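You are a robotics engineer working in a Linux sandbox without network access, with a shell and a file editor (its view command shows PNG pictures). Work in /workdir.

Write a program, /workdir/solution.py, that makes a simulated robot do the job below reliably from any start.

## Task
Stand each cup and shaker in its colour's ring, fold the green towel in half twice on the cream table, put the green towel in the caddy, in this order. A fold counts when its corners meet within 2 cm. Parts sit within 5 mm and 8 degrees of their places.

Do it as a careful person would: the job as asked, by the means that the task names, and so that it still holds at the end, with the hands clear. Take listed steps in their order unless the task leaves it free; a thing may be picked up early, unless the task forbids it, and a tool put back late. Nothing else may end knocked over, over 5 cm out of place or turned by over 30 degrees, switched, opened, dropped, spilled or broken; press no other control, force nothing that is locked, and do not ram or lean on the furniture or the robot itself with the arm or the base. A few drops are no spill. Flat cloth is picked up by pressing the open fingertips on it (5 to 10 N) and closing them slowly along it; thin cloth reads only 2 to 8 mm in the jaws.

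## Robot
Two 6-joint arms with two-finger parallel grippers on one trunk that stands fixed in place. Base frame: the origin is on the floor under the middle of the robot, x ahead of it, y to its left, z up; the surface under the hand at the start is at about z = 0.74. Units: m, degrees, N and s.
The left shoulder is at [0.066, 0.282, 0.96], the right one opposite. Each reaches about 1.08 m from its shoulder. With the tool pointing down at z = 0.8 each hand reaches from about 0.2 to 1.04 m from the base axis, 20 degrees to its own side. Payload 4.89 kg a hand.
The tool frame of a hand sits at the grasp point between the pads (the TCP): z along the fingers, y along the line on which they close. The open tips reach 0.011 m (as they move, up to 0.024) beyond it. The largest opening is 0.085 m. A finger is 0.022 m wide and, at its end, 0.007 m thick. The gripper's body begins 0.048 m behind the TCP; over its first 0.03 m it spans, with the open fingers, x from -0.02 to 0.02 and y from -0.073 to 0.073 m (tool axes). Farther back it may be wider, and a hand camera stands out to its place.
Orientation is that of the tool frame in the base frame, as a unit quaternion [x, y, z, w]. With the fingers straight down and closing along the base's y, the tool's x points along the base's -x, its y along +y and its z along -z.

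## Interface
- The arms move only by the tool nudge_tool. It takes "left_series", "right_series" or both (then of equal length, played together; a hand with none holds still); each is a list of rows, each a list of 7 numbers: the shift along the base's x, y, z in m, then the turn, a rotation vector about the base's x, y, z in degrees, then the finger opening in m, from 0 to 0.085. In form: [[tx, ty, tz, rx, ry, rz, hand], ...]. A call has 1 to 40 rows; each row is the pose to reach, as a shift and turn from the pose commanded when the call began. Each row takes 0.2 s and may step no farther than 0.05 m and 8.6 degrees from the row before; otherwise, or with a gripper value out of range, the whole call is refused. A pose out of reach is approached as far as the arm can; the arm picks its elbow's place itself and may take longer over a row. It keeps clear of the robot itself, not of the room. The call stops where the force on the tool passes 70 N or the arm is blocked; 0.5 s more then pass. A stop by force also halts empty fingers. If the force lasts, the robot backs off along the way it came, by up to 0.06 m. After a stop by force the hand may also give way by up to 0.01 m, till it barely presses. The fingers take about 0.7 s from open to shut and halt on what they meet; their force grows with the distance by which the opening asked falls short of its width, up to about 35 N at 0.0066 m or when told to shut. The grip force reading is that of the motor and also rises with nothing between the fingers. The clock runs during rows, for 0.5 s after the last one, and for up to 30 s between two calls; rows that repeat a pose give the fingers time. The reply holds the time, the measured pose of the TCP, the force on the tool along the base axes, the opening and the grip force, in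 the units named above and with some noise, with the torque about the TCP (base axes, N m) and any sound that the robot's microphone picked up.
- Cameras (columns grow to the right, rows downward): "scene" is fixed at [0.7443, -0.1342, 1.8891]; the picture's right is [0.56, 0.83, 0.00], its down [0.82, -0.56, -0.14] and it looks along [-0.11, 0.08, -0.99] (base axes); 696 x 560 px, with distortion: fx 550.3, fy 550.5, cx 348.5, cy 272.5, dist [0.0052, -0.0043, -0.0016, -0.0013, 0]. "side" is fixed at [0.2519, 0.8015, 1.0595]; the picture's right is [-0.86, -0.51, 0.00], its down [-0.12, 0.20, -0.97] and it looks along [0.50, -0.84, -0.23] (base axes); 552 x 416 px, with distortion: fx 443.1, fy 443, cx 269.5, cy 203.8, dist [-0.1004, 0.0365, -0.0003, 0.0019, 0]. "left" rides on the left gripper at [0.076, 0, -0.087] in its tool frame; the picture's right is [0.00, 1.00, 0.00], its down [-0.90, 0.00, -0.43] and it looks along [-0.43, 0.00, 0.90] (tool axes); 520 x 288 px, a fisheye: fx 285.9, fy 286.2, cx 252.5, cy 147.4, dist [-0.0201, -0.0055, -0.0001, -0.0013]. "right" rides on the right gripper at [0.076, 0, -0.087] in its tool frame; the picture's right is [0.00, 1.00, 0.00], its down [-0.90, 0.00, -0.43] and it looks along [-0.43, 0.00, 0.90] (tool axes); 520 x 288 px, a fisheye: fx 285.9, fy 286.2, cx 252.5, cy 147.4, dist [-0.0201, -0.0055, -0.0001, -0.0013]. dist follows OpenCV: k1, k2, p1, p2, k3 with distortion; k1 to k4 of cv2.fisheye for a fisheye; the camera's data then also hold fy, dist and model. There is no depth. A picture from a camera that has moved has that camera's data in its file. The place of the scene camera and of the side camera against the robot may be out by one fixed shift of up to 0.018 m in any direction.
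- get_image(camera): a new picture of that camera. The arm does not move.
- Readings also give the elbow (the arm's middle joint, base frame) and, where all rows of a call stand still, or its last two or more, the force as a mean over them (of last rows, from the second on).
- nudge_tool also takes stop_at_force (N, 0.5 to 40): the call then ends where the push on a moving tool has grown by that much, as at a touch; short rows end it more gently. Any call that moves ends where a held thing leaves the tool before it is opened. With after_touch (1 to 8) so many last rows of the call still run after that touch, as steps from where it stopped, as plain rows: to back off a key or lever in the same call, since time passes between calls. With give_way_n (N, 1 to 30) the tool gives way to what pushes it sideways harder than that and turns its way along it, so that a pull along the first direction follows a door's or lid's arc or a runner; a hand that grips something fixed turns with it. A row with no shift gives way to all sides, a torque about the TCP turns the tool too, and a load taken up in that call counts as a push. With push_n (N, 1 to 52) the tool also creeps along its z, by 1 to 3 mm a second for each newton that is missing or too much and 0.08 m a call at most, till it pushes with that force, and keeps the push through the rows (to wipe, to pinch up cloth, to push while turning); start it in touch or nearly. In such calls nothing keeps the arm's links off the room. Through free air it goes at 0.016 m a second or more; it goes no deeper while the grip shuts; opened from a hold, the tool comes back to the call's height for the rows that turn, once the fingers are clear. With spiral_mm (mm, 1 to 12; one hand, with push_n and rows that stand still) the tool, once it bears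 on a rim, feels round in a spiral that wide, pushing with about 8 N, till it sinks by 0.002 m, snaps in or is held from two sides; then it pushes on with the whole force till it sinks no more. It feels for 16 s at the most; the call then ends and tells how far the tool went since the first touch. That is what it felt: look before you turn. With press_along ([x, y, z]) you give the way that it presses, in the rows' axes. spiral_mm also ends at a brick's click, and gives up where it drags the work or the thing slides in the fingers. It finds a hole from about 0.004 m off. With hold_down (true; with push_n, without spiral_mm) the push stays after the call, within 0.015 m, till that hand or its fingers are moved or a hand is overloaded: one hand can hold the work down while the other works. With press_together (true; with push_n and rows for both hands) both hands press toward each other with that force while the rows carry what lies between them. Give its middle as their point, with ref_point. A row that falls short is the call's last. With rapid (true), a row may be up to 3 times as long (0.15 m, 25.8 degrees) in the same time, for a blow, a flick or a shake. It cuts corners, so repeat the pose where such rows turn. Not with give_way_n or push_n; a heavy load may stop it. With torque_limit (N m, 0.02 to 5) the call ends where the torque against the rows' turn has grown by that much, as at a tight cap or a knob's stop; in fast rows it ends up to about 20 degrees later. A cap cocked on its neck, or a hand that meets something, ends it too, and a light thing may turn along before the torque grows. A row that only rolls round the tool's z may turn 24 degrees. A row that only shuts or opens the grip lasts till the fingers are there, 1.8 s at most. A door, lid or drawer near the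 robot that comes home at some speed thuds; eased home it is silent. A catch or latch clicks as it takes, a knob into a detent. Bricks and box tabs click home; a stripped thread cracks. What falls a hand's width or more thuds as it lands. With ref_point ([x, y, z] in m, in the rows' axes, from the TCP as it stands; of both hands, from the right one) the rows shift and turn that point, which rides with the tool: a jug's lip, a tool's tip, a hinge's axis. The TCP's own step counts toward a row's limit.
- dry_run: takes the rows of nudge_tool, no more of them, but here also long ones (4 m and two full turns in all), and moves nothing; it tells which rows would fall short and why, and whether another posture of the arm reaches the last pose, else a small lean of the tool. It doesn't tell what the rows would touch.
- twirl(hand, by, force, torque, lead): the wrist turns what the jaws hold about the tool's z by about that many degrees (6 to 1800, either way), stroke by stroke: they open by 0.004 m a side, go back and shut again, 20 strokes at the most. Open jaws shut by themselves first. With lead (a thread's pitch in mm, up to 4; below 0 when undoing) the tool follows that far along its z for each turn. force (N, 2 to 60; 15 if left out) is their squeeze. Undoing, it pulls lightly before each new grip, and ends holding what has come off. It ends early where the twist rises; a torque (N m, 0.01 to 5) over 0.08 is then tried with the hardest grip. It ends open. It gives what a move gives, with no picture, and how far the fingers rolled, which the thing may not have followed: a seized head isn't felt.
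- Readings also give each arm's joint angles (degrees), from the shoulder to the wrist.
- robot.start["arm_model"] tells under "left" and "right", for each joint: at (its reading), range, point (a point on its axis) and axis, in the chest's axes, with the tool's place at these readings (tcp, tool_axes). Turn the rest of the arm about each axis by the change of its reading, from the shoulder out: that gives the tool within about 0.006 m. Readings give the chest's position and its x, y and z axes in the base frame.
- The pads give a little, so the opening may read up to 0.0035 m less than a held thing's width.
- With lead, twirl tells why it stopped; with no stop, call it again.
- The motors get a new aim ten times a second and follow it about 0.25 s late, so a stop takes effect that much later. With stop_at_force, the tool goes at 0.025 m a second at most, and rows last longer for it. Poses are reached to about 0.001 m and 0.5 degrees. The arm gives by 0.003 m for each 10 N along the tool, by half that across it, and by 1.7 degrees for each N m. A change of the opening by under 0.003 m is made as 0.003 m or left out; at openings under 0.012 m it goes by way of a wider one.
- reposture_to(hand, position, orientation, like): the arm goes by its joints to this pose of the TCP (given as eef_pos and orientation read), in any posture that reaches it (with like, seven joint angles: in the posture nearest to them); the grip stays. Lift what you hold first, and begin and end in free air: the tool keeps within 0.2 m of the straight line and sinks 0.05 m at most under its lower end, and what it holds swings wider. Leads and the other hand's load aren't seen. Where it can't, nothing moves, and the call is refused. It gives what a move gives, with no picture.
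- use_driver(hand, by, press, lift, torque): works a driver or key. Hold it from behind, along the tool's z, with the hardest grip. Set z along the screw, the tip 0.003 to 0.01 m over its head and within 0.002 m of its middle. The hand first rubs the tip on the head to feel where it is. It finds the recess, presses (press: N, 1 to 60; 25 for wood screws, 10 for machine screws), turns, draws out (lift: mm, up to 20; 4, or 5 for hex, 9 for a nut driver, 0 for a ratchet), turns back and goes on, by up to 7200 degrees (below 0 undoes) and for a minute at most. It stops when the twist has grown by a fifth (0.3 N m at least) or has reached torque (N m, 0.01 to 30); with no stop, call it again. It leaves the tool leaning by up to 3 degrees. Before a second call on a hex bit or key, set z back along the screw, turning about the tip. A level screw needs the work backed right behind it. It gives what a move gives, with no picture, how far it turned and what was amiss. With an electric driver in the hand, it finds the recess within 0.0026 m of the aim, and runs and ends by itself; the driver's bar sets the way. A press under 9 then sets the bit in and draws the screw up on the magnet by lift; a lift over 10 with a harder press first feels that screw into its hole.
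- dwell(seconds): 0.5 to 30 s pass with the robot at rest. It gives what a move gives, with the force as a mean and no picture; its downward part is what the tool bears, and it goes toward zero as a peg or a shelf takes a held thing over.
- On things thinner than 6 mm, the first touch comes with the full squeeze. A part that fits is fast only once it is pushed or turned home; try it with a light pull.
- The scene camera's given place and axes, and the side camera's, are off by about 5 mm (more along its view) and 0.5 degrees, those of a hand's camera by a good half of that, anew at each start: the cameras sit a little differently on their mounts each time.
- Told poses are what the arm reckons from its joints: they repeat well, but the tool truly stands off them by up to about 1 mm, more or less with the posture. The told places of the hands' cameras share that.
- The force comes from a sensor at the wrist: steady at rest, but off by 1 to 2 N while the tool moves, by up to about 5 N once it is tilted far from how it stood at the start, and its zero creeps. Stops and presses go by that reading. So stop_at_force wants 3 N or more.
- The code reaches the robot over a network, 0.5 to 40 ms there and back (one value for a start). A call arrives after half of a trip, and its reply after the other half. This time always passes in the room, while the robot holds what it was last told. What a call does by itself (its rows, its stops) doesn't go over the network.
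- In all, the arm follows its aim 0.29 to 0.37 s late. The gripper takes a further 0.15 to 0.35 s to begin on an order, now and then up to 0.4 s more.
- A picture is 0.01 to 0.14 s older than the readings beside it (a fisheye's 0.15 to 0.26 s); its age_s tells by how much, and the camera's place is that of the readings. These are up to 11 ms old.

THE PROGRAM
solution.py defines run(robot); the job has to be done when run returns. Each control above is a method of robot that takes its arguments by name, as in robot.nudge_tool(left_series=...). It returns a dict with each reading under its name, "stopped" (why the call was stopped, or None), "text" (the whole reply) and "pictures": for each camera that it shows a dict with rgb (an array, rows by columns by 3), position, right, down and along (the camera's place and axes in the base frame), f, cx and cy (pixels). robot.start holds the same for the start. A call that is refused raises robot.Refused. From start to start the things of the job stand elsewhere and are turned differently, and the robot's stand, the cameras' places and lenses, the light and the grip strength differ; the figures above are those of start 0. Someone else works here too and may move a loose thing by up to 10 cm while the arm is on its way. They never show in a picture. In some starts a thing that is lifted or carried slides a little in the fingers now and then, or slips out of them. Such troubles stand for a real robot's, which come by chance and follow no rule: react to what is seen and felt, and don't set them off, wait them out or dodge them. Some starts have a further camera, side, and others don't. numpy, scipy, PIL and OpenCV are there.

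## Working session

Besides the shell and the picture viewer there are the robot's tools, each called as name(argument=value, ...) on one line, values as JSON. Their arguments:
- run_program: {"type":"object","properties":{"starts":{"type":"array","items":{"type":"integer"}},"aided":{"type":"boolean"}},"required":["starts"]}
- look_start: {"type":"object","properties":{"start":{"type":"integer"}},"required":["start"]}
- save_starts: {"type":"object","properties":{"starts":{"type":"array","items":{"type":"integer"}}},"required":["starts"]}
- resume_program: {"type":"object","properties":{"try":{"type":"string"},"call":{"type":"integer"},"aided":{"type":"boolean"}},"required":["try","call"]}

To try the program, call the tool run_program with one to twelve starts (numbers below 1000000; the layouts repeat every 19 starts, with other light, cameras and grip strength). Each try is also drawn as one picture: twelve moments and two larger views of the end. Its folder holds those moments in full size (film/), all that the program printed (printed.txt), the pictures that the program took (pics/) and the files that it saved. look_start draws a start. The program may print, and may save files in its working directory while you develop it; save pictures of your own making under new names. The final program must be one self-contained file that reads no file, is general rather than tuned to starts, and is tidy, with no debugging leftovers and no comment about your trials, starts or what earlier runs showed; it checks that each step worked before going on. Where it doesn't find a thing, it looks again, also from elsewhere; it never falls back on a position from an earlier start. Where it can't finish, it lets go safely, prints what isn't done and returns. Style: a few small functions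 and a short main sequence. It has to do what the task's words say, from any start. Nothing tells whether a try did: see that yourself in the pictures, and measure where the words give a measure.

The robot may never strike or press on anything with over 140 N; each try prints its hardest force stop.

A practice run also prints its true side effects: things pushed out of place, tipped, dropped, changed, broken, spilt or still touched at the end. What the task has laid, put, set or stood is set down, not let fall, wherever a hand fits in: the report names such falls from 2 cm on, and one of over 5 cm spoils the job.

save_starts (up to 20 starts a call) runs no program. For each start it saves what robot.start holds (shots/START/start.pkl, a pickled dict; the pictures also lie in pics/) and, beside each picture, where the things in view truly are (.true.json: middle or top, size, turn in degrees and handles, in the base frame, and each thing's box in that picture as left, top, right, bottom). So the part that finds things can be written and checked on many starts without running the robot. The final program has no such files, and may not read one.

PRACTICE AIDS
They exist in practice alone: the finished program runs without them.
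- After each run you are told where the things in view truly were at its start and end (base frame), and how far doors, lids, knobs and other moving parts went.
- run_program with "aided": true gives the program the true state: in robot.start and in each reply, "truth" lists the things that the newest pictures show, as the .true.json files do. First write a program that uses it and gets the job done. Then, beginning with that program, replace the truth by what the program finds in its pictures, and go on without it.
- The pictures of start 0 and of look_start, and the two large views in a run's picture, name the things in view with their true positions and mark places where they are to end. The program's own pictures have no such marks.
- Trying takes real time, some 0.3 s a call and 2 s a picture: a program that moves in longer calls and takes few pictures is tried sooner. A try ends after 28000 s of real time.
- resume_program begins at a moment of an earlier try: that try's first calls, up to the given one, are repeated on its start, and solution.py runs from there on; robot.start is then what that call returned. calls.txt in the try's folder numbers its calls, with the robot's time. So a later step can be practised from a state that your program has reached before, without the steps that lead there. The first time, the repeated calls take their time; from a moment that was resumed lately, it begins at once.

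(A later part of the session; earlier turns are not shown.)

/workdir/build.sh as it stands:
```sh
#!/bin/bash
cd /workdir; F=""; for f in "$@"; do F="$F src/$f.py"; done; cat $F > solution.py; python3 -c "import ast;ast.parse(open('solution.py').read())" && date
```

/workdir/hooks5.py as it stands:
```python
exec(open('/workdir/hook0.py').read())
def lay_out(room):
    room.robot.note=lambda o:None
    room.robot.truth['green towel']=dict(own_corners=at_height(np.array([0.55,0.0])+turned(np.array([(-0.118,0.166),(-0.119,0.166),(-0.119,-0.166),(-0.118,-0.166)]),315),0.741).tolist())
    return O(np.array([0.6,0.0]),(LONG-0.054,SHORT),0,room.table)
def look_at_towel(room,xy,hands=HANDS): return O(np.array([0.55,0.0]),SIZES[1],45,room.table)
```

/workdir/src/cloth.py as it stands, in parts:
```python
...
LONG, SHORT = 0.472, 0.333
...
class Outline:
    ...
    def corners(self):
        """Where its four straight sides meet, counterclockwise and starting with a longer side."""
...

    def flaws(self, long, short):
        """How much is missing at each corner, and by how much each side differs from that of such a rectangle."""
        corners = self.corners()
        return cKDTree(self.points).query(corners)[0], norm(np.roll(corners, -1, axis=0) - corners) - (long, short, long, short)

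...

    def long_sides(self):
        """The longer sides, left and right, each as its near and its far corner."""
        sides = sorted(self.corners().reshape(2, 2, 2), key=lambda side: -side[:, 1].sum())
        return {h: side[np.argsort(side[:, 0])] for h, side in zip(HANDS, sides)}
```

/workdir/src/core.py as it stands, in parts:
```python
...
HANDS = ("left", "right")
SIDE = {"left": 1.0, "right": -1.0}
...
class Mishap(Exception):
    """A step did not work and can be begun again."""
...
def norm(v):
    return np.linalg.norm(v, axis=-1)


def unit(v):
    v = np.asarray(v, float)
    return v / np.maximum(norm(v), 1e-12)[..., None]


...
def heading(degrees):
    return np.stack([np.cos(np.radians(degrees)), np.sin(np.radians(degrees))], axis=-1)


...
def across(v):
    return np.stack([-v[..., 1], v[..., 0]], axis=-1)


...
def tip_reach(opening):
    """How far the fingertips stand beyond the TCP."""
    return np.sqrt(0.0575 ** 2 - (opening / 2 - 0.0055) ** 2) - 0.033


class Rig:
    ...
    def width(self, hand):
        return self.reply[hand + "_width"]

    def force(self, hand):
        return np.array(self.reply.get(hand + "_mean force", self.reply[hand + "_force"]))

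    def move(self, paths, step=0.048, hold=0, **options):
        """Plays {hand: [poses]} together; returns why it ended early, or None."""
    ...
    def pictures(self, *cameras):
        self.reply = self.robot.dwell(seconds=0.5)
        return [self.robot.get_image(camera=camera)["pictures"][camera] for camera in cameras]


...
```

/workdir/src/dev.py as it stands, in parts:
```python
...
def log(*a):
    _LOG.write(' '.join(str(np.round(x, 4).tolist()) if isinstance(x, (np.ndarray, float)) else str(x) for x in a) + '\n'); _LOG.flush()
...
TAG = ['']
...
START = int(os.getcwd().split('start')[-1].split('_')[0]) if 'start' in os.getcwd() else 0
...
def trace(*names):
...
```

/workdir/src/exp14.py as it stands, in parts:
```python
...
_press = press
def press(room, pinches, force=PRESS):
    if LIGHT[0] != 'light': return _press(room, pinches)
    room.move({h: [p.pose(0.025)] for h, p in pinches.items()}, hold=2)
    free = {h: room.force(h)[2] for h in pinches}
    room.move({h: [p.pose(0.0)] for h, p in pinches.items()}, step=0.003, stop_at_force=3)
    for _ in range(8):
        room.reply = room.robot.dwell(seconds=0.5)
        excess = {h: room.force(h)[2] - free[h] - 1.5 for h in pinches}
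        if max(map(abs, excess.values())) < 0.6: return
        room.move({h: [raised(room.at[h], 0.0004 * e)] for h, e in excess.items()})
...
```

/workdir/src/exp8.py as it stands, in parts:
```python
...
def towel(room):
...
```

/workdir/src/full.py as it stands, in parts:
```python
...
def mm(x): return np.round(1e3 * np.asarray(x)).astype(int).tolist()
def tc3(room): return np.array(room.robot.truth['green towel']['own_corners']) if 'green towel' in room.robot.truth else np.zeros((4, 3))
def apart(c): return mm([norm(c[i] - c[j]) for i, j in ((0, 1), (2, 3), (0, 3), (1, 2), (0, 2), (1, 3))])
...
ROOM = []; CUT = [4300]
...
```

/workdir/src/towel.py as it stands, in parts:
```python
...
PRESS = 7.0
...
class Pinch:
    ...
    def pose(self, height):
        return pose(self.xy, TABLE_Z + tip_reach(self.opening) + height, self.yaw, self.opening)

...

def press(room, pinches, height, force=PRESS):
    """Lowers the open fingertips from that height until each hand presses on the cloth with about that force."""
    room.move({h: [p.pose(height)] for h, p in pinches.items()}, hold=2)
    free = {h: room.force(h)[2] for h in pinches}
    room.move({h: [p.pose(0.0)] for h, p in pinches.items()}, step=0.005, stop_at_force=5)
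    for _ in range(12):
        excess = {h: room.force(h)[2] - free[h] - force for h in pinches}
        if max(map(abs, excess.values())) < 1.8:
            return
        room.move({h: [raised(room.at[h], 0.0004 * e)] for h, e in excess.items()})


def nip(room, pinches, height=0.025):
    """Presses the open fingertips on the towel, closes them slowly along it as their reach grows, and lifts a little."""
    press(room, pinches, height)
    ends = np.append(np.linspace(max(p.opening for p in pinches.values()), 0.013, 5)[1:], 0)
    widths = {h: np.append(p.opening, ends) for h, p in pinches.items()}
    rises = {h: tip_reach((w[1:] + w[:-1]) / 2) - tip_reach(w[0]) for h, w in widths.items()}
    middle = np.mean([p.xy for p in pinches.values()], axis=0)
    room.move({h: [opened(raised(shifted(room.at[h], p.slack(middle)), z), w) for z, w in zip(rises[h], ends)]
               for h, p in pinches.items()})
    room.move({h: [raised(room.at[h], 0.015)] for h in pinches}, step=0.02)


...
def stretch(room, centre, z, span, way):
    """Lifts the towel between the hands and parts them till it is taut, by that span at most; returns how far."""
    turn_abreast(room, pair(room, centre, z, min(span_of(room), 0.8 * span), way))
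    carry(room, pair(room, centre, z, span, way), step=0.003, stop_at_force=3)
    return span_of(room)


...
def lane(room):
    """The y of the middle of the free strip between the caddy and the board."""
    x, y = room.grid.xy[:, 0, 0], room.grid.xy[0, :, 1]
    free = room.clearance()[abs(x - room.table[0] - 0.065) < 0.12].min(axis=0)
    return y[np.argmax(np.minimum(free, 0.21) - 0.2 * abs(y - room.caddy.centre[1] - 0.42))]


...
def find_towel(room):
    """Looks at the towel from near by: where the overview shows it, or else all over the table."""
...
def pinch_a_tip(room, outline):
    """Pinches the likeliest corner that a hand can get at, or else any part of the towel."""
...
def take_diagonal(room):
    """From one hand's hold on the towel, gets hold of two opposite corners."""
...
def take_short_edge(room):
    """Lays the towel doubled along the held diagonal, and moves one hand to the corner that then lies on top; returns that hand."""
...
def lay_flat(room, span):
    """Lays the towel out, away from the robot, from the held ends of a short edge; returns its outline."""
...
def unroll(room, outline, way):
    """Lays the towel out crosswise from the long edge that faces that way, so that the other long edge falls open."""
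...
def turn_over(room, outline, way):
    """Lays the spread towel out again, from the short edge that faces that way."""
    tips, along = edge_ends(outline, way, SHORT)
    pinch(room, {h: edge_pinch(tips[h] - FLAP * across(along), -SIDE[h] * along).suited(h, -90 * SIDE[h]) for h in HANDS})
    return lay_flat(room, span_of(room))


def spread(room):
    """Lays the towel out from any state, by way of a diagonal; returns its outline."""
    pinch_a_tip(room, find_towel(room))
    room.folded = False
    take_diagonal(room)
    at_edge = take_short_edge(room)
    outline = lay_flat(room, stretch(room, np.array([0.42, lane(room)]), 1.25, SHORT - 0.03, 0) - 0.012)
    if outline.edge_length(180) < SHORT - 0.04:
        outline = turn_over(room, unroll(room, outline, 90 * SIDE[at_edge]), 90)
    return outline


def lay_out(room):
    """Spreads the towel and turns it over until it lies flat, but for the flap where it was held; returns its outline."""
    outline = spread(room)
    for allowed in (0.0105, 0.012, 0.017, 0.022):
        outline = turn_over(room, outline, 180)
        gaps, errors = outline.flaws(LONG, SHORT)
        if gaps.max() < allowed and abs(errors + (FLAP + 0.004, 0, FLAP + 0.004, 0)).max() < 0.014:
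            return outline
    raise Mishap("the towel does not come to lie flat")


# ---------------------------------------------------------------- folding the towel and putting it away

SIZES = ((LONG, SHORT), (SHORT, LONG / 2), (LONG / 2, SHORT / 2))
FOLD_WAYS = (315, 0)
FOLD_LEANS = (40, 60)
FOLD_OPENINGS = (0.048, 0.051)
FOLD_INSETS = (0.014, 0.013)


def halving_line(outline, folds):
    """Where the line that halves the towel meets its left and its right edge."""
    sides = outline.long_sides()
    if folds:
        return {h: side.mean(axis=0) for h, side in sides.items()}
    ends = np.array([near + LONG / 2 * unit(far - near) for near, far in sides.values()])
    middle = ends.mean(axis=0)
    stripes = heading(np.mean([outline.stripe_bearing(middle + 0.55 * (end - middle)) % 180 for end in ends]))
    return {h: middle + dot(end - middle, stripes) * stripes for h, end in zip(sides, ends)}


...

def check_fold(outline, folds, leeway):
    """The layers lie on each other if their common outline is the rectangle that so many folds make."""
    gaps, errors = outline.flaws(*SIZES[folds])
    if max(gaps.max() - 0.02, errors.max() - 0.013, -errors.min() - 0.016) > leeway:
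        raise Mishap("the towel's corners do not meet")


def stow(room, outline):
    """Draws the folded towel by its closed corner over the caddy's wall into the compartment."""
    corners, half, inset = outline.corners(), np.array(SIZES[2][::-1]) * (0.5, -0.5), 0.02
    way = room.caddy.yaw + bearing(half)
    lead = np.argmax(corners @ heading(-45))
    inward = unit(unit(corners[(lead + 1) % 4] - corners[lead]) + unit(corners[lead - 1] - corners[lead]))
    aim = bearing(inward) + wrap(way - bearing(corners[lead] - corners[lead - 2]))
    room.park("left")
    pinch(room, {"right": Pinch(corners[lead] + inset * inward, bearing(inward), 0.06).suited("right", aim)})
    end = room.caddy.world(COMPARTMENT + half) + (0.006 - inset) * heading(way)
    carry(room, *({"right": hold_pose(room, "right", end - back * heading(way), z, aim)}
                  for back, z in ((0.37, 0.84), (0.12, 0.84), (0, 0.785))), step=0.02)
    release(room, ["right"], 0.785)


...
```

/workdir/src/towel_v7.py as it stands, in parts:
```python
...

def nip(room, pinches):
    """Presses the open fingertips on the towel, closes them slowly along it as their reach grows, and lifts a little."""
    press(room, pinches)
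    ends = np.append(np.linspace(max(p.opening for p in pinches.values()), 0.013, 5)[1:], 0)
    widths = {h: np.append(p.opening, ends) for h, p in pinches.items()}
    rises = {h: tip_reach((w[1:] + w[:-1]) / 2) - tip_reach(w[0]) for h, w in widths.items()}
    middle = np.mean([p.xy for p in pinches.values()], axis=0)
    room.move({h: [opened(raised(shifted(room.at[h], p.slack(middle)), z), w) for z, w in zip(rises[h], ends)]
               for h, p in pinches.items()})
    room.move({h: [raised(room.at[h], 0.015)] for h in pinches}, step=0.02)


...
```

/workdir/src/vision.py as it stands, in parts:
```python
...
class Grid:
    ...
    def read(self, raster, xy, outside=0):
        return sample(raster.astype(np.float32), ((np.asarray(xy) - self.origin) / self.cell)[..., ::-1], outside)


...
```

```bash
cd /workdir; cp src/cloth.py src/cloth_v7.py; python3 - <<'E'
import re
s=open('src/towel.py').read()
s=s.replace('''def press(room, pinches, height, force=PRESS):
    """Lowers the open fingertips from that height until each hand presses on the cloth with about that force."""
    room.move({h: [p.pose(height)] for h, p in pinches.items()}, hold=2)''','''def press(room, pinches, force=PRESS):
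    """Lowers the open fingertips until each hand presses on the cloth with about that force."""
    room.move({h: [p.pose(0.025)] for h, p in pinches.items()}, hold=2)''')
s=s.replace('''def nip(room, pinches, height=0.025):''','''def nip(room, pinches):''')
s=s.replace('''    press(room, pinches, height)
    ends = np.append(np.linspace(max(p.opening for p in pinches.values()), 0.013, 5)[1:], 0)
''','''    press(room, pinches)
    widest = max(p.opening for p in pinches.values())
    ends = np.append(np.linspace(widest, 0.013, max(5, int((tip_reach(0) - tip_reach(widest)) / 0.0007)))[1:], 0)
''')
a=s.index('def spread(room):'); b=s.index('# ---------------------------------------------------------------- folding the towel and putting')
s=s[:a]+'''def spread(room):
    """Lays the towel out from any state, by way of a diagonal; returns its outline and which way its better long edge faces."""
    pinch_a_tip(room, find_towel(room))
    room.folded = False
    take_diagonal(room)
    at_edge = take_short_edge(room)
    span = stretch(room, np.array([0.42, lane(room)]), 1.25, SHORT - 0.03, 0)
    return lay_flat(room, span - 0.012), 90 * SIDE[at_edge]


def lies_flat(outline, gap):
    """Whether the near half has its width and both its corners; the far end keeps a flap where it was held."""
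    near, far = outline.ends()
    widths = np.array([norm(left - right) for left, right in (near, near + LONG / 2 * unit(far - near))])
    return outline.gaps(near).max() < gap and abs(widths - SHORT).max() < 0.013 and norm(far - near).max() > LONG - 0.076


def lay_out(room):
    """Spreads the towel and turns it over until it lies flat; returns its outline."""
    outline, way = spread(room)
    for gap in (0.018, 0.02, 0.025, 0.03):
        if norm(np.subtract(*outline.ends()[0])) < SHORT - 0.022:
            outline, way = turn_over(room, unroll(room, outline, way), 90), 90
        else:
            outline = turn_over(room, outline, 180)
        if lies_flat(outline, gap):
            return outline
    raise Mishap("the towel does not come to lie flat")


'''+s[b:]
s=s.replace('''    sides = outline.long_sides()
    if folds:
        return {h: side.mean(axis=0) for h, side in sides.items()}
    ends = np.array([near + LONG / 2 * unit(far - near) for near, far in sides.values()])
''','''    near, far = outline.ends()
    if folds:
        return dict(zip(HANDS, (near + far) / 2))
    ends = near + LONG / 2 * unit(far - near)
''').replace("for h, end in zip(sides, ends)}","for h, end in zip(HANDS, ends)}")
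s=s.replace("FOLD_OPENINGS = (0.048, 0.051)","FOLD_OPENINGS = (0.048, 0.074)")
a=s.index('def check_fold('); b=s.index('def stow(')
s=s[:a]+'''def check_fold(outline, folds, leeway):
    """The layers lie on each other if their common outline is the rectangle that so many folds make."""
    gaps, errors = outline.flaws(*SIZES[folds])
    open_gap = gaps[np.argmax(outline.corners() @ heading(135))] if folds == 2 else 0.0
    if max(gaps.max() - 0.02, open_gap - 0.0115, errors.max() - FOLD_EXCESS[folds - 1], -errors.min() - 0.016) > leeway:
        raise Mishap("the towel's corners do not meet")


'''+s[b:]
s=s.replace("FOLD_INSETS = (0.014, 0.013)\n","FOLD_INSETS = (0.014, 0.013)\nFOLD_EXCESS = (0.016, 0.0135)\n")
open('src/towel.py','w').write(s)
s=open('src/cloth.py').read()
s=s.replace('''    def flaws(self, long, short):''','''    def gaps(self, spots):
        return cKDTree(self.points).query(spots)[0]

    def flaws(self, long, short):''').replace("return cKDTree(self.points).query(corners)[0], norm(","return self.gaps(corners), norm(")
a=s.index('    def long_sides(self):')
s=s[:a]+'''    def ends(self):
        """The near and the far ends of its longer sides, each pair from left to right."""
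        sides = sorted(self.corners().reshape(2, 2, 2), key=lambda side: -side[:, 1].sum())
        return np.stack([side[np.argsort(side[:, 0])] for side in sides], axis=1)
'''
open('src/cloth.py','w').write(s)
E
grep -n "long_sides" src/{towel,cloth,main}.py hook*.py
cat > src/exp18.py <<'E'

CUT[0] = 2100
trace('unroll')
_flat = lies_flat
def lies_flat(outline, gap):
    r = _flat(outline, gap); near, far = outline.ends(); c = tc3(ROOM[0])
    log('STATE 0', bool(r), 'gaps', mm(outline.gaps(np.vstack([near, far]))), 'w', mm([norm(a - b) - SHORT for a, b in (near, near + LONG / 2 * unit(far - near))]), 'len', mm(norm(far - near) - LONG), 'true', apart(c), 'z', mm(c[:, 2] - 0.741)); return r
LAYERS = []; FOLDS = [None]; COUNT = [0]
_turn2 = turn_abreast
def turn_abreast(room, goal):
    _turn2(room, goal)
    if TAG[0].endswith('/fold') and FOLDS[0] == 0:
        c = tc3(room); LAYERS[:] = sorted(([0, 3], [1, 2]), key=lambda e: -c[e, :2].mean(0) @ heading(315))
_fold = fold
def fold(room, outline, folds):
    FOLDS[0] = folds
    try: return _fold(room, outline, folds)
    finally: FOLDS[0] = None
_pinch = pinch
def pinch(room, P):
    if FOLDS[0] != 1: return _pinch(room, P)
    v = START + COUNT[0]; COUNT[0] += 1
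    w = (0.07, 0.078)[v % 2]; P = {h: replace(p, opening=w) for h, p in P.items()}
    c0 = tc3(room)[:, :2]; n = heading(315); low, top = [sorted(e, key=lambda i: c0[i] @ across(n)) for e in LAYERS]
    u = unit(c0[top[1]] - c0[top[0]]); n = -across(u)
    def drawn():
        room.pictures('scene', 'left'); c = tc3(room)[:, :2]; return np.ravel([mm((c[e] - c0[e]) @ u * (1, -1)) for e in (top, low)]).tolist()
    def widths(): return [round(1e3 * room.width(h), 1) for h in HANDS]
    _pinch(room, P); w1, d1 = widths(), drawn()
    p = P['left'].xy
    log('RATCHET', mm(w), 'inset', mm([(p - c0[e].mean(0)) @ n for e in (top, low)]), 'off', mm([(p - c0[e].mean(0)) @ u for e in (top, low)]), 'first', w1, d1)
E
./build.sh core vision pieces caddy move plan room handle cloth towel main dev full only exp18; cat hook0.py; python3 t_fake.py 5 "$(cat hooks5.py)" | tail
```

```text
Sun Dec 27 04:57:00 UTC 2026
import time
_play=Rig.play; BAD=[]
def play(s,hands,rows,options):
    for i,h in enumerate(hands):
        c,rad,reach,roll=arm_shape(h,rows[:,i]); x,y,z=np.moveaxis(c-at_height(s.table,TABLE_Z),-1,0); wall=(np.minimum(0.4-x,y+0.6)-rad).min()
        if wall<0.005 or reach.min()<0.002 or reach.max()>0.66 or roll.max()>168: BAD.append('%s %s wall %.3f reach %.3f %.3f roll %.0f %s'%(TAG[0][-30:],h,wall,reach.min(),reach.max(),roll.max(),np.round(rows[-1,i],2)))
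    return _play(s,hands,rows,options)
Rig.play=play
Room.look=lambda s,*c:[View(s.robot.start['pictures']['scene'],s.white['scene'])]
Caddy.fitted=lambda s,v:(s,1.0)
def locate_caddy(room):
    room.overview(); room.caddy=Caddy(room.table+(0.065,-0.39),0.0); room.rings=dict(zip([p.name for p in PIECES],[0,1,2,3,7,6,5,4])); look_around(room,room.caddy.world(RINGS.mean(0)),0.25,[0])
class O(Outline):
    def __init__(s, centre, size, yaw, table):
        s.grid=grid=Grid(table, TABLE_HALF+0.02, 0.002); xy=turned(grid.xy-centre,-yaw)
        s.mask=(abs(xy)<np.array(size)/2).all(-1).astype(np.uint8); s.green=(s.mask*(abs((xy[...,0]+0.02)%0.08-0.02)>0.004)).astype(np.float32)
        c=max(cv2.findContours(s.mask,cv2.RETR_EXTERNAL,cv2.CHAIN_APPROX_NONE)[0],key=cv2.contourArea); s.rim=grid.xy[c[:,0,1],c[:,0,0]]; s.points=grid.xy[s.mask>0]; s.area=len(s.points)*4e-6; s.centre=s.points.mean(0)
Trying again: the towel's corners do not meet
Trying again: the towel's corners do not meet
Trying again: the towel's corners do not meet
Trying again: the towel's corners do not meet
Trying again: the towel's corners do not meet
Trying again: the towel's corners do not meet
Stopped: the towel could not be folded and stowed
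Not done: the red cup is not in its ring; the yellow cup is not in its ring; the blue cup is not in its ring; the orange cup is not in its ring; the purple shaker is not in its ring; the green shaker is not in its ring; the black shaker is not in its ring; the white shaker is not in its ring; the towel is not folded and in the caddy
```

run_program(starts=[152,153,154,155,156,157,158,159,160,161,162,163], aided=true)

```text
start 152: the program ran to its end; ended at 563 s after 305 calls; force stops 0; side effects: none; picture: runs/032_start152/film.png
truly, at the start (base frame, m): red picnic cup middle [0.746, 0.391, 0.783], turned -90.0 degrees; yellow picnic cup middle [0.576, 0.391, 0.783], turned -90.0 degrees; blue picnic cup middle [0.885, 0.379, 0.78], turned 60.0 degrees; orange picnic cup middle [0.661, 0.391, 0.783], turned -90.0 degrees; salt shaker middle [0.726, 0.213, 0.756], turned -1.0 degrees; pepper shaker middle [0.842, 0.274, 0.784], turned 76.0 degrees; herb shaker middle [0.576, 0.306, 0.784], turned -90.0 degrees; spice shaker middle [0.778, 0.325, 0.784], turned 13.0 degrees; green towel middle [0.666, 0.052, 0.762], its own corners [[0.666, 0.12, 0.741], [0.765, -0.012, 0.743], [0.693, 0.018, 0.794], [0.605, 0.182, 0.741]], 24% lying open; cream table top [0.639, -0.039, 0.74], turned 90.0 degrees; caddy top [0.642, -0.429, 0.746], turned -90.0 degrees; cup board middle [0.704, 0.351, 0.744], turned -90.0 degrees; caddy middle [0.704, -0.429, 0.758], turned -90.0 degrees
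truly, at the end (base frame, m): red picnic cup middle [0.746, 0.391, 0.783], turned -90.0 degrees; yellow picnic cup middle [0.576, 0.391, 0.783], turned -90.0 degrees; blue picnic cup middle [0.885, 0.379, 0.78], turned 60.0 degrees; orange picnic cup middle [0.661, 0.391, 0.783], turned -90.0 degrees; salt shaker middle [0.691, 0.214, 0.756], turned 179.0 degrees; pepper shaker middle [0.842, 0.274, 0.784], turned 76.0 degrees; herb shaker middle [0.576, 0.306, 0.784], turned -90.0 degrees; spice shaker middle [0.778, 0.325, 0.784], turned 13.0 degrees; green towel middle [0.651, -0.447, 0.751], its own corners [[0.578, -0.327, 0.75], [0.571, -0.33, 0.75], [0.569, -0.333, 0.752], [0.578, -0.332, 0.753]], 25% lying open; cream table top [0.639, -0.039, 0.74], turned 90.0 degrees; caddy top [0.642, -0.429, 0.746], turned -90.0 degrees; caddy middle [0.704, -0.429, 0.758], turned -90.0 degrees; cup board middle [0.704, 0.351, 0.744], turned -90.0 degrees; green outlet valve middle [0.689, 0.665, 0.757], turned -90.0 degrees
Trying again: the towel's corners do not meet

start 153: the program ran to its end; ended at 520 s after 252 calls; force stops 0; side effects: none; picture: runs/032_start153/film.png
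truly, at the start (base frame, m): red picnic cup middle [0.777, 0.386, 0.783], turned -91.0 degrees; yellow picnic cup middle [0.607, 0.389, 0.783], turned -91.0 degrees; blue picnic cup middle [0.862, 0.384, 0.783], turned -91.0 degrees; orange picnic cup middle [0.698, 0.363, 0.783], turned 80.0 degrees; salt shaker middle [0.691, 0.303, 0.784], turned -91.0 degrees; pepper shaker middle [0.864, 0.27, 0.784], turned -142.0 degrees; herb shaker middle [0.632, 0.297, 0.784], turned -155.0 degrees; spice shaker middle [0.796, 0.312, 0.784], turned 156.0 degrees; green towel middle [0.699, -0.051, 0.763], its own corners [[0.741, 0.027, 0.741], [0.79, -0.123, 0.742], [0.714, -0.108, 0.81], [0.62, 0.071, 0.742]], 24% lying open; cream table top [0.639, -0.039, 0.74], turned 90.0 degrees; caddy top [0.642, -0.429, 0.746], turned -90.0 degrees; cup board middle [0.734, 0.347, 0.744], turned -91.0 degrees; caddy middle [0.704, -0.429, 0.758], turned -90.0 degrees; green outlet valve middle [0.689, 0.665, 0.757], turned -90.0 degrees; chrome valve cover middle [0.759, 0.665, 0.759], turned -90.0 degrees
truly, at the end (base frame, m): red picnic cup middle [0.777, 0.386, 0.783], turned -91.0 degrees; yellow picnic cup middle [0.607, 0.389, 0.783], turned -91.0 degrees; blue picnic cup middle [0.862, 0.384, 0.783], turned -91.0 degrees; orange picnic cup middle [0.698, 0.363, 0.783], turned 80.0 degrees; salt shaker middle [0.691, 0.303, 0.784], turned -91.0 degrees; pepper shaker middle [0.864, 0.27, 0.784], turned -142.0 degrees; herb shaker middle [0.632, 0.297, 0.784], turned -155.0 degrees; spice shaker middle [0.796, 0.312, 0.784], turned 156.0 degrees; green towel middle [0.554, 0.004, 0.742], its own corners [[0.601, 0.201, 0.747], [0.592, 0.17, 0.748], [0.354, -0.033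, 0.745], [0.363, -0.026, 0.754]], 52% lying open; cream table top [0.639, -0.039, 0.74], turned 90.0 degrees; caddy top [0.642, -0.429, 0.746], turned -90.0 degrees; cup board middle [0.734, 0.347, 0.744], turned -91.0 degrees; caddy middle [0.704, -0.429, 0.758], turned -90.0 degrees
Trying again: the towel slipped

start 154: the program ran to its end; ended at 547 s after 285 calls; force stops 0; side effects: none; picture: runs/032_start154/film.png
truly, at the start (base frame, m): red picnic cup middle [0.702, 0.319, 0.783], turned -93.0 degrees; yellow picnic cup middle [0.532, 0.327, 0.783], turned -93.0 degrees; blue picnic cup middle [0.773, 0.338, 0.783], turned 85.0 degrees; orange picnic cup middle [0.617, 0.323, 0.783], turned -93.0 degrees; salt shaker middle [0.582, 0.25, 0.784], turned -10.0 degrees; pepper shaker middle [0.787, 0.21, 0.784], turned 5.0 degrees; herb shaker middle [0.528, 0.242, 0.784], turned -93.0 degrees; spice shaker middle [0.721, 0.255, 0.784], turned 70.0 degrees; green towel middle [0.665, -0.093, 0.762], its own corners [[0.695, -0.024, 0.741], [0.749, -0.178, 0.744], [0.688, -0.136, 0.783], [0.649, 0.045, 0.741]], 25% lying open; cream table top [0.589, -0.139, 0.74], turned 90.0 degrees; caddy top [0.592, -0.529, 0.746], turned -90.0 degrees; cup board middle [0.658, 0.281, 0.744], turned -93.0 degrees; caddy middle [0.654, -0.529, 0.758], turned -90.0 degrees
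truly, at the end (base frame, m): red picnic cup middle [0.702, 0.319, 0.783], turned -93.0 degrees; yellow picnic cup middle [0.532, 0.327, 0.783], turned -93.0 degrees; blue picnic cup middle [0.773, 0.338, 0.783], turned 85.0 degrees; orange picnic cup middle [0.617, 0.323, 0.783], turned -93.0 degrees; salt shaker middle [0.582, 0.25, 0.784], turned -10.0 degrees; pepper shaker middle [0.787, 0.21, 0.784], turned 5.0 degrees; herb shaker middle [0.528, 0.242, 0.784], turned -93.0 degrees; spice shaker middle [0.721, 0.255, 0.784], turned 70.0 degrees; green towel middle [0.474, -0.112, 0.745], its own corners [[0.409, 0.009, 0.747], [0.396, -0.024, 0.741], [0.375, -0.009, 0.746], [0.404, 0.003, 0.748]], 27% lying open; cream table top [0.589, -0.139, 0.74], turned 90.0 degrees; caddy top [0.592, -0.529, 0.746], turned -90.0 degrees; cup board middle [0.658, 0.281, 0.744], turned -93.0 degrees; caddy middle [0.654, -0.529, 0.758], turned -90.0 degrees
Trying again: the towel's corners do not meet

start 155: the program ran to its end; ended at 558 s after 286 calls; force stops 0; side effects: picnic towel is still touched; picture: runs/032_start155/film.png
truly, at the start (base frame, m): red picnic cup middle [0.744, 0.344, 0.781], turned 112.0 degrees; yellow picnic cup middle [0.576, 0.343, 0.781], turned 170.0 degrees; blue picnic cup middle [0.864, 0.287, 0.783], turned -81.0 degrees; orange picnic cup middle [0.661, 0.291, 0.783], turned -90.0 degrees; salt shaker middle [0.627, 0.222, 0.784], turned -13.0 degrees; pepper shaker middle [0.831, 0.206, 0.784], turned -90.0 degrees; herb shaker middle [0.592, 0.115, 0.756], turned 0.0 degrees; spice shaker middle [0.78, 0.112, 0.756], turned -178.0 degrees; green towel middle [0.731, -0.136, 0.762], its own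 corners [[0.741, -0.062, 0.746], [0.825, -0.203, 0.746], [0.761, -0.186, 0.793], [0.697, -0.008, 0.741]], 22% lying open; cream table top [0.639, -0.139, 0.74], turned 90.0 degrees; caddy top [0.642, -0.529, 0.746], turned -90.0 degrees; cup board middle [0.704, 0.251, 0.744], turned -90.0 degrees; caddy middle [0.704, -0.529, 0.758], turned -90.0 degrees
truly, at the end (base frame, m): red picnic cup middle [0.744, 0.344, 0.781], turned 112.0 degrees; yellow picnic cup middle [0.576, 0.343, 0.781], turned 170.0 degrees; blue picnic cup middle [0.864, 0.287, 0.783], turned -81.0 degrees; orange picnic cup middle [0.661, 0.291, 0.783], turned -90.0 degrees; salt shaker middle [0.627, 0.222, 0.784], turned -13.0 degrees; pepper shaker middle [0.831, 0.206, 0.784], turned -90.0 degrees; herb shaker middle [0.615, 0.114, 0.756], turned 180.0 degrees; spice shaker middle [0.78, 0.112, 0.756], turned -178.0 degrees; green towel middle [0.442, -0.448, 0.827], its own corners [[0.394, -0.506, 0.741], [0.409, -0.457, 0.752], [0.393, -0.506, 0.845], [0.411, -0.547, 0.886]], 14% lying open; cream table top [0.639, -0.139, 0.74], turned 90.0 degrees; caddy top [0.642, -0.529, 0.746], turned -90.0 degrees; caddy middle [0.704, -0.529, 0.758], turned -90.0 degrees; cup board middle [0.704, 0.251, 0.744], turned -90.0 degrees
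Trying again: the towel's corners do not meet
Trying again: the towel's corners do not meet

start 156: the program ran to its end; ended at 312 s after 157 calls; force stops 0; side effects: none; picture: runs/032_start156/film.png
truly, at the start (base frame, m): red picnic cup middle [0.746, 0.291, 0.783], turned -90.0 degrees; yellow picnic cup middle [0.576, 0.291, 0.783], turned -90.0 degrees; blue picnic cup middle [0.854, 0.274, 0.783], turned -73.0 degrees; orange picnic cup middle [0.661, 0.291, 0.783], turned -90.0 degrees; salt shaker middle [0.635, 0.118, 0.756], turned 180.0 degrees; pepper shaker middle [0.863, 0.12, 0.756], turned 0.0 degrees; herb shaker middle [0.535, 0.096, 0.776], turned -54.0 degrees; spice shaker middle [0.7, 0.209, 0.784], turned 36.0 degrees; green towel middle [0.712, -0.085, 0.762], its own corners [[0.694, -0.012, 0.748], [0.825, -0.098, 0.743], [0.756, -0.181, 0.759], [0.578, -0.002, 0.741]], 24% lying open; cream table top [0.639, -0.139, 0.74], turned 90.0 degrees; caddy top [0.642, -0.529, 0.746], turned -90.0 degrees; caddy middle [0.704, -0.529, 0.758], turned -90.0 degrees; cup board middle [0.704, 0.251, 0.744], turned -90.0 degrees
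truly, at the end (base frame, m): red picnic cup middle [0.746, 0.291, 0.783], turned -90.0 degrees; yellow picnic cup middle [0.576, 0.291, 0.783], turned -90.0 degrees; blue picnic cup middle [0.854, 0.274, 0.783], turned -73.0 degrees; orange picnic cup middle [0.661, 0.291, 0.783], turned -90.0 degrees; salt shaker middle [0.635, 0.118, 0.756], turned 180.0 degrees; pepper shaker middle [0.863, 0.12, 0.756], turned 0.0 degrees; herb shaker middle [0.499, 0.123, 0.756], turned -124.0 degrees; spice shaker middle [0.7, 0.209, 0.784], turned 36.0 degrees; green towel middle [0.649, -0.557, 0.751], its own corners [[0.557, -0.447, 0.75], [0.565, -0.444, 0.747], [0.568, -0.455, 0.754], [0.556, -0.456, 0.75]], 26% lying open; cream table top [0.639, -0.139, 0.74], turned 90.0 degrees; caddy top [0.642, -0.529, 0.746], turned -90.0 degrees; cup board middle [0.704, 0.251, 0.744], turned -90.0 degrees; caddy middle [0.704, -0.529, 0.758], turned -90.0 degrees; green outlet valve middle [0.689, 0.565, 0.757], turned -90.0 degrees
Not done: the red cup is not in its ring; the yellow cup is not in its ring; the blue cup is not in its ring; the orange cup is not in its ring; the purple shaker is not in its ring; the green shaker is not in its ring; the black shaker is not in its ring; the white shaker is not in its ring

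start 157: the program ran to its end; ended at 552 s after 279 calls; force stops 0; side effects: picnic towel is still touched; picture: runs/032_start157/film.png
truly, at the start (base frame, m): red picnic cup middle [0.745, 0.447, 0.78], turned -172.0 degrees; yellow picnic cup middle [0.621, 0.416, 0.783], turned 117.0 degrees; blue picnic cup middle [0.842, 0.447, 0.78], turned 84.0 degrees; orange picnic cup middle [0.731, 0.355, 0.783], turned 177.0 degrees; salt shaker middle [0.798, 0.376, 0.784], turned -165.0 degrees; pepper shaker middle [0.803, 0.211, 0.756], turned 1.0 degrees; herb shaker middle [0.482, 0.288, 0.756], turned -90.0 degrees; spice shaker middle [0.737, 0.225, 0.756], turned 2.0 degrees; green towel middle [0.708, -0.006, 0.759], its own corners [[0.734, 0.066, 0.741], [0.815, -0.035, 0.745], [0.74, -0.05, 0.791], [0.621, 0.097, 0.742]], 24% lying open; cream table top [0.639, -0.039, 0.74], turned 90.0 degrees; caddy top [0.642, -0.429, 0.746], turned -90.0 degrees; cup board middle [0.704, 0.351, 0.744], turned -90.0 degrees; caddy middle [0.704, -0.429, 0.758], turned -90.0 degrees; green outlet valve middle [0.689, 0.665, 0.757], turned -90.0 degrees
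truly, at the end (base frame, m): red picnic cup middle [0.745, 0.447, 0.78], turned -172.0 degrees; yellow picnic cup middle [0.621, 0.416, 0.783], turned 117.0 degrees; blue picnic cup middle [0.842, 0.447, 0.78], turned 84.0 degrees; orange picnic cup middle [0.731, 0.355, 0.783], turned 177.0 degrees; salt shaker middle [0.798, 0.376, 0.784], turned -165.0 degrees; pepper shaker middle [0.776, 0.211, 0.756], turned 1.0 degrees; herb shaker middle [0.584, 0.079, 0.756], turned 99.0 degrees; spice shaker middle [0.741, 0.225, 0.756], turned 1.0 degrees; green towel middle [0.439, 0.294, 0.788], its own corners [[0.431, 0.119, 0.741], [0.481, 0.432, 0.851], [0.406, 0.353, 0.784], [0.463, 0.058, 0.746]], 33% lying open; cream table top [0.639, -0.039, 0.74], turned 90.0 degrees; caddy top [0.642, -0.429, 0.746], turned -90.0 degrees; cup board middle [0.704, 0.351, 0.744], turned -90.0 degrees; green outlet valve middle [0.689, 0.665, 0.757], turned -90.0 degrees
Trying again: the towel's corners do not meet
Trying again: the towel's corners do not meet

start 158: the program ran to its end; ended at 503 s after 253 calls; force stops 0; side effects: picnic towel is still touched; picture: runs/032_start158/film.png
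truly, at the start (base frame, m): red picnic cup middle [0.752, 0.282, 0.783], turned 172.0 degrees; yellow picnic cup middle [0.597, 0.222, 0.783], turned -82.0 degrees; blue picnic cup middle [0.849, 0.259, 0.783], turned -82.0 degrees; orange picnic cup middle [0.681, 0.234, 0.783], turned -82.0 degrees; salt shaker middle [0.72, 0.123, 0.784], turned 34.0 degrees; pepper shaker middle [0.877, 0.199, 0.784], turned 68.0 degrees; herb shaker middle [0.78, 0.209, 0.784], turned -1.0 degrees; spice shaker middle [0.812, 0.161, 0.784], turned -55.0 degrees; green towel middle [0.725, -0.101, 0.762], its own corners [[0.782, -0.037, 0.741], [0.8, -0.18, 0.745], [0.739, -0.14, 0.799], [0.705, 0.039, 0.741]], 24% lying open; cream table top [0.639, -0.189, 0.74], turned 90.0 degrees; caddy top [0.642, -0.579, 0.746], turned -90.0 degrees; cup board middle [0.729, 0.201, 0.744], turned -82.0 degrees; green outlet valve middle [0.689, 0.515, 0.757], turned -90.0 degrees; chrome valve cover middle [0.759, 0.515, 0.759], turned -90.0 degrees; caddy middle [0.704, -0.579, 0.758], turned -90.0 degrees; orange plunger middle [0.894, 0.515, 0.797], turned -90.0 degrees
truly, at the end (base frame, m): red picnic cup middle [0.752, 0.282, 0.783], turned 172.0 degrees; yellow picnic cup middle [0.597, 0.222, 0.783], turned -82.0 degrees; blue picnic cup middle [0.849, 0.259, 0.783], turned -82.0 degrees; orange picnic cup middle [0.681, 0.234, 0.783], turned -82.0 degrees; salt shaker middle [0.72, 0.123, 0.784], turned 34.0 degrees; pepper shaker middle [0.877, 0.199, 0.784], turned 68.0 degrees; herb shaker middle [0.78, 0.209, 0.784], turned -1.0 degrees; spice shaker middle [0.812, 0.161, 0.784], turned -55.0 degrees; green towel middle [0.457, 0.251, 0.789], its own corners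 [[0.477, 0.028, 0.741], [0.435, 0.16, 0.778], [0.463, 0.374, 0.821], [0.424, 0.248, 0.741]], 21% lying open; cream table top [0.639, -0.189, 0.74], turned 90.0 degrees; caddy top [0.642, -0.579, 0.746], turned -90.0 degrees; green outlet valve middle [0.689, 0.515, 0.757], turned -90.0 degrees; cup board middle [0.729, 0.201, 0.744], turned -82.0 degrees; yellow ball cage middle [0.689, 0.595, 0.759], turned -90.0 degrees; chrome valve cover middle [0.759, 0.515, 0.759], turned -90.0 degrees
Trying again: the towel's corners do not meet

start 159: the program ran to its end; ended at 474 s after 249 calls; force stops 0; side effects: picnic towel is still touched; picture: runs/032_start159/film.png
truly, at the start (base frame, m): red picnic cup middle [0.701, 0.466, 0.783], turned 30.0 degrees; yellow picnic cup middle [0.526, 0.441, 0.783], turned -90.0 degrees; blue picnic cup middle [0.831, 0.431, 0.781], turned 49.0 degrees; orange picnic cup middle [0.612, 0.495, 0.78], turned -111.0 degrees; salt shaker middle [0.686, 0.332, 0.784], turned -58.0 degrees; pepper shaker middle [0.775, 0.266, 0.756], turned 180.0 degrees; herb shaker middle [0.544, 0.374, 0.784], turned -179.0 degrees; spice shaker middle [0.694, 0.39, 0.784], turned -166.0 degrees; green towel middle [0.692, 0.011, 0.76], its own corners [[0.713, 0.078, 0.746], [0.797, -0.039, 0.744], [0.724, -0.025, 0.786], [0.614, 0.132, 0.741]], 26% lying open; cream table top [0.589, 0.011, 0.74], turned 90.0 degrees; caddy top [0.592, -0.379, 0.746], turned -90.0 degrees; cup board middle [0.654, 0.401, 0.744], turned -90.0 degrees; caddy middle [0.654, -0.379, 0.758], turned -90.0 degrees; chrome valve cover middle [0.709, 0.715, 0.759], turned -90.0 degrees; green outlet valve middle [0.639, 0.715, 0.757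], turned -90.0 degrees
truly, at the end (base frame, m): red picnic cup middle [0.701, 0.466, 0.783], turned 30.0 degrees; yellow picnic cup middle [0.526, 0.441, 0.783], turned -90.0 degrees; blue picnic cup middle [0.831, 0.431, 0.781], turned 49.0 degrees; orange picnic cup middle [0.612, 0.495, 0.78], turned -111.0 degrees; salt shaker middle [0.686, 0.332, 0.784], turned -58.0 degrees; pepper shaker middle [0.775, 0.266, 0.756], turned 180.0 degrees; herb shaker middle [0.544, 0.374, 0.784], turned -179.0 degrees; spice shaker middle [0.694, 0.39, 0.784], turned -166.0 degrees; green towel middle [0.487, 0.039, 0.755], its own corners [[0.649, -0.057, 0.749], [0.432, 0.298, 0.769], [0.617, 0.144, 0.741], [0.435, -0.206, 0.783]], 52% lying open; cream table top [0.589, 0.011, 0.74], turned 90.0 degrees; caddy top [0.592, -0.379, 0.746], turned -90.0 degrees; cup board middle [0.654, 0.401, 0.744], turned -90.0 degrees; caddy middle [0.654, -0.379, 0.758], turned -90.0 degrees
Trying again: the towel's corners do not meet

start 160: the program ran to its end; ended at 469 s after 249 calls; force stops 0; side effects: picnic towel is still touched; picture: runs/032_start160/film.png
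truly, at the start (base frame, m): red picnic cup middle [0.793, 0.394, 0.783], turned -7.0 degrees; yellow picnic cup middle [0.574, 0.413, 0.783], turned -13.0 degrees; blue picnic cup middle [0.868, 0.376, 0.783], turned -178.0 degrees; orange picnic cup middle [0.665, 0.443, 0.781], turned 66.0 degrees; salt shaker middle [0.627, 0.296, 0.784], turned 58.0 degrees; pepper shaker middle [0.831, 0.306, 0.784], turned -90.0 degrees; herb shaker middle [0.576, 0.306, 0.784], turned -90.0 degrees; spice shaker middle [0.759, 0.219, 0.756], turned -1.0 degrees; green towel middle [0.685, -0.034, 0.762], its own corners [[0.723, 0.029, 0.747], [0.756, -0.122, 0.742], [0.687, -0.1, 0.801], [0.649, 0.121, 0.741]], 24% lying open; cream table top [0.639, -0.039, 0.74], turned 90.0 degrees; caddy top [0.642, -0.429, 0.746], turned -90.0 degrees; cup board middle [0.704, 0.351, 0.744], turned -90.0 degrees; green outlet valve middle [0.689, 0.665, 0.757], turned -90.0 degrees; chrome valve cover middle [0.759, 0.665, 0.759], turned -90.0 degrees; caddy middle [0.704, -0.429, 0.758], turned -90.0 degrees
truly, at the end (base frame, m): red picnic cup middle [0.793, 0.394, 0.783], turned -7.0 degrees; yellow picnic cup middle [0.574, 0.413, 0.783], turned -13.0 degrees; blue picnic cup middle [0.868, 0.376, 0.783], turned -178.0 degrees; orange picnic cup middle [0.665, 0.443, 0.781], turned 66.0 degrees; salt shaker middle [0.627, 0.296, 0.784], turned 58.0 degrees; pepper shaker middle [0.831, 0.306, 0.784], turned -90.0 degrees; herb shaker middle [0.576, 0.306, 0.784], turned -90.0 degrees; spice shaker middle [0.759, 0.219, 0.756], turned -1.0 degrees; green towel middle [0.513, -0.037, 0.747], its own corners [[0.43, 0.235, 0.79], [0.694, -0.137, 0.741], [0.416, -0.293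, 0.753], [0.609, 0.004, 0.743]], 43% lying open; cream table top [0.639, -0.039, 0.74], turned 90.0 degrees; caddy top [0.642, -0.429, 0.746], turned -90.0 degrees; cup board middle [0.704, 0.351, 0.744], turned -90.0 degrees; caddy middle [0.704, -0.429, 0.758], turned -90.0 degrees
Trying again: the towel's corners do not meet

start 161: the program ran to its end; ended at 524 s after 294 calls; force stops 0; side effects: picnic towel is still touched; picture: runs/032_start161/film.png
truly, at the start (base frame, m): red picnic cup middle [0.695, 0.433, 0.783], turned -87.0 degrees; yellow picnic cup middle [0.525, 0.425, 0.783], turned -87.0 degrees; blue picnic cup middle [0.829, 0.475, 0.781], turned 171.0 degrees; orange picnic cup middle [0.603, 0.463, 0.783], turned -147.0 degrees; salt shaker middle [0.583, 0.34, 0.784], turned 91.0 degrees; pepper shaker middle [0.805, 0.372, 0.784], turned -115.0 degrees; herb shaker middle [0.529, 0.34, 0.784], turned -87.0 degrees; spice shaker middle [0.666, 0.344, 0.784], turned 165.0 degrees; green towel middle [0.657, 0.007, 0.762], its own corners [[0.661, 0.093, 0.741], [0.773, -0.023, 0.744], [0.706, -0.024, 0.791], [0.544, 0.117, 0.741]], 25% lying open; cream table top [0.589, 0.011, 0.74], turned 90.0 degrees; caddy top [0.592, -0.379, 0.746], turned -90.0 degrees; cup board middle [0.655, 0.391, 0.744], turned -87.0 degrees; caddy middle [0.654, -0.379, 0.758], turned -90.0 degrees
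truly, at the end (base frame, m): red picnic cup middle [0.695, 0.433, 0.783], turned -87.0 degrees; yellow picnic cup middle [0.525, 0.425, 0.783], turned -87.0 degrees; blue picnic cup middle [0.829, 0.475, 0.781], turned 171.0 degrees; orange picnic cup middle [0.603, 0.463, 0.783], turned -147.0 degrees; salt shaker middle [0.583, 0.34, 0.784], turned 91.0 degrees; pepper shaker middle [0.805, 0.372, 0.784], turned -115.0 degrees; herb shaker middle [0.529, 0.34, 0.784], turned -87.0 degrees; spice shaker middle [0.666, 0.344, 0.784], turned 165.0 degrees; green towel middle [0.413, 0.363, 0.813], its own corners [[0.376, 0.483, 0.846], [0.466, 0.388, 0.917], [0.436, 0.301, 0.749], [0.487, 0.355, 0.789]], 21% lying open; cream table top [0.589, 0.011, 0.74], turned 90.0 degrees; caddy top [0.592, -0.379, 0.746], turned -90.0 degrees; cup board middle [0.655, 0.391, 0.744], turned -87.0 degrees; green outlet valve middle [0.639, 0.715, 0.757], turned -90.0 degrees; caddy middle [0.654, -0.379, 0.758], turned -90.0 degrees
Trying again: the towel's corners do not meet
Trying again: the towel's corners do not meet

start 162: the program ran to its end; ended at 510 s after 269 calls; force stops 0; side effects: none; picture: runs/032_start162/film.png
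truly, at the start (base frame, m): red picnic cup middle [0.695, 0.442, 0.783], turned -90.0 degrees; yellow picnic cup middle [0.525, 0.441, 0.783], turned -90.0 degrees; blue picnic cup middle [0.789, 0.471, 0.783], turned -133.0 degrees; orange picnic cup middle [0.61, 0.441, 0.783], turned -90.0 degrees; salt shaker middle [0.882, 0.325, 0.756], turned -93.0 degrees; pepper shaker middle [0.717, 0.382, 0.784], turned -81.0 degrees; herb shaker middle [0.526, 0.356, 0.784], turned -90.0 degrees; spice shaker middle [0.649, 0.272, 0.756], turned -1.0 degrees; green towel middle [0.649, 0.016, 0.761], its own corners [[0.634, 0.098, 0.741], [0.758, -0.014, 0.744], [0.685, -0.003, 0.789], [0.543, 0.124, 0.741]], 24% lying open; cream table top [0.589, 0.011, 0.74], turned 90.0 degrees; caddy top [0.592, -0.379, 0.746], turned -90.0 degrees; cup board middle [0.654, 0.401, 0.744], turned -90.0 degrees; chrome valve cover middle [0.709, 0.715, 0.759], turned -90.0 degrees; green outlet valve middle [0.639, 0.715, 0.757], turned -90.0 degrees; caddy middle [0.654, -0.379, 0.758], turned -90.0 degrees; orange plunger middle [0.844, 0.715, 0.797], turned -90.0 degrees
truly, at the end (base frame, m): red picnic cup middle [0.695, 0.442, 0.783], turned -90.0 degrees; yellow picnic cup middle [0.525, 0.441, 0.783], turned -90.0 degrees; blue picnic cup middle [0.789, 0.471, 0.783], turned -133.0 degrees; orange picnic cup middle [0.61, 0.441, 0.783], turned -90.0 degrees; salt shaker middle [0.882, 0.325, 0.756], turned -93.0 degrees; pepper shaker middle [0.717, 0.382, 0.784], turned -81.0 degrees; herb shaker middle [0.526, 0.356, 0.784], turned -90.0 degrees; spice shaker middle [0.652, 0.272, 0.756], turned -1.0 degrees; green towel middle [0.617, 0.04, 0.742], its own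 corners [[0.389, 0.199, 0.741], [0.756, 0.206, 0.743], [0.76, -0.126, 0.743], [0.396, -0.121, 0.76]], 87% lying open; cream table top [0.589, 0.011, 0.74], turned 90.0 degrees; caddy top [0.592, -0.379, 0.746], turned -90.0 degrees; cup board middle [0.654, 0.401, 0.744], turned -90.0 degrees; caddy middle [0.654, -0.379, 0.758], turned -90.0 degrees
Trying again: the towel's corners do not meet

start 163: the program ran to its end; ended at 503 s after 265 calls; force stops 0; side effects: picnic towel is still touched; picture: runs/032_start163/film.png
truly, at the start (base frame, m): red picnic cup middle [0.82, 0.471, 0.783], turned -138.0 degrees; yellow picnic cup middle [0.628, 0.439, 0.783], turned -89.0 degrees; blue picnic cup middle [0.917, 0.481, 0.783], turned -18.0 degrees; orange picnic cup middle [0.713, 0.441, 0.783], turned -89.0 degrees; salt shaker middle [0.692, 0.264, 0.756], turned 179.0 degrees; pepper shaker middle [0.865, 0.381, 0.784], turned 66.0 degrees; herb shaker middle [0.708, 0.379, 0.784], turned -110.0 degrees; spice shaker middle [0.766, 0.369, 0.784], turned -79.0 degrees; green towel middle [0.738, 0.013, 0.762], its own corners [[0.73, 0.093, 0.75], [0.852, 0.001, 0.743], [0.794, -0.029, 0.793], [0.619, 0.103, 0.741]], 24% lying open; cream table top [0.689, 0.011, 0.74], turned 90.0 degrees; caddy top [0.692, -0.379, 0.746], turned -90.0 degrees; cup board middle [0.757, 0.401, 0.744], turned -89.0 degrees; green outlet valve middle [0.739, 0.715, 0.757], turned -90.0 degrees
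truly, at the end (base frame, m): red picnic cup middle [0.82, 0.471, 0.783], turned -138.0 degrees; yellow picnic cup middle [0.628, 0.439, 0.783], turned -89.0 degrees; blue picnic cup middle [0.917, 0.481, 0.783], turned -18.0 degrees; orange picnic cup middle [0.713, 0.441, 0.783], turned -89.0 degrees; salt shaker middle [0.692, 0.264, 0.756], turned 179.0 degrees; pepper shaker middle [0.865, 0.381, 0.784], turned 66.0 degrees; herb shaker middle [0.708, 0.379, 0.784], turned -110.0 degrees; spice shaker middle [0.766, 0.369, 0.784], turned -79.0 degrees; green towel middle [0.477, 0.039, 0.756], its own corners [[0.426, 0.329, 0.794], [0.616, -0.057, 0.753], [0.44, -0.239, 0.776], [0.658, 0.134, 0.741]], 49% lying open; cream table top [0.689, 0.011, 0.74], turned 90.0 degrees; caddy top [0.692, -0.379, 0.746], turned -90.0 degrees; cup board middle [0.757, 0.401, 0.744], turned -89.0 degrees; caddy middle [0.754, -0.379, 0.758], turned -90.0 degrees
Trying again: the towel's corners do not meet
Trying again: the towel lies in a heap
```

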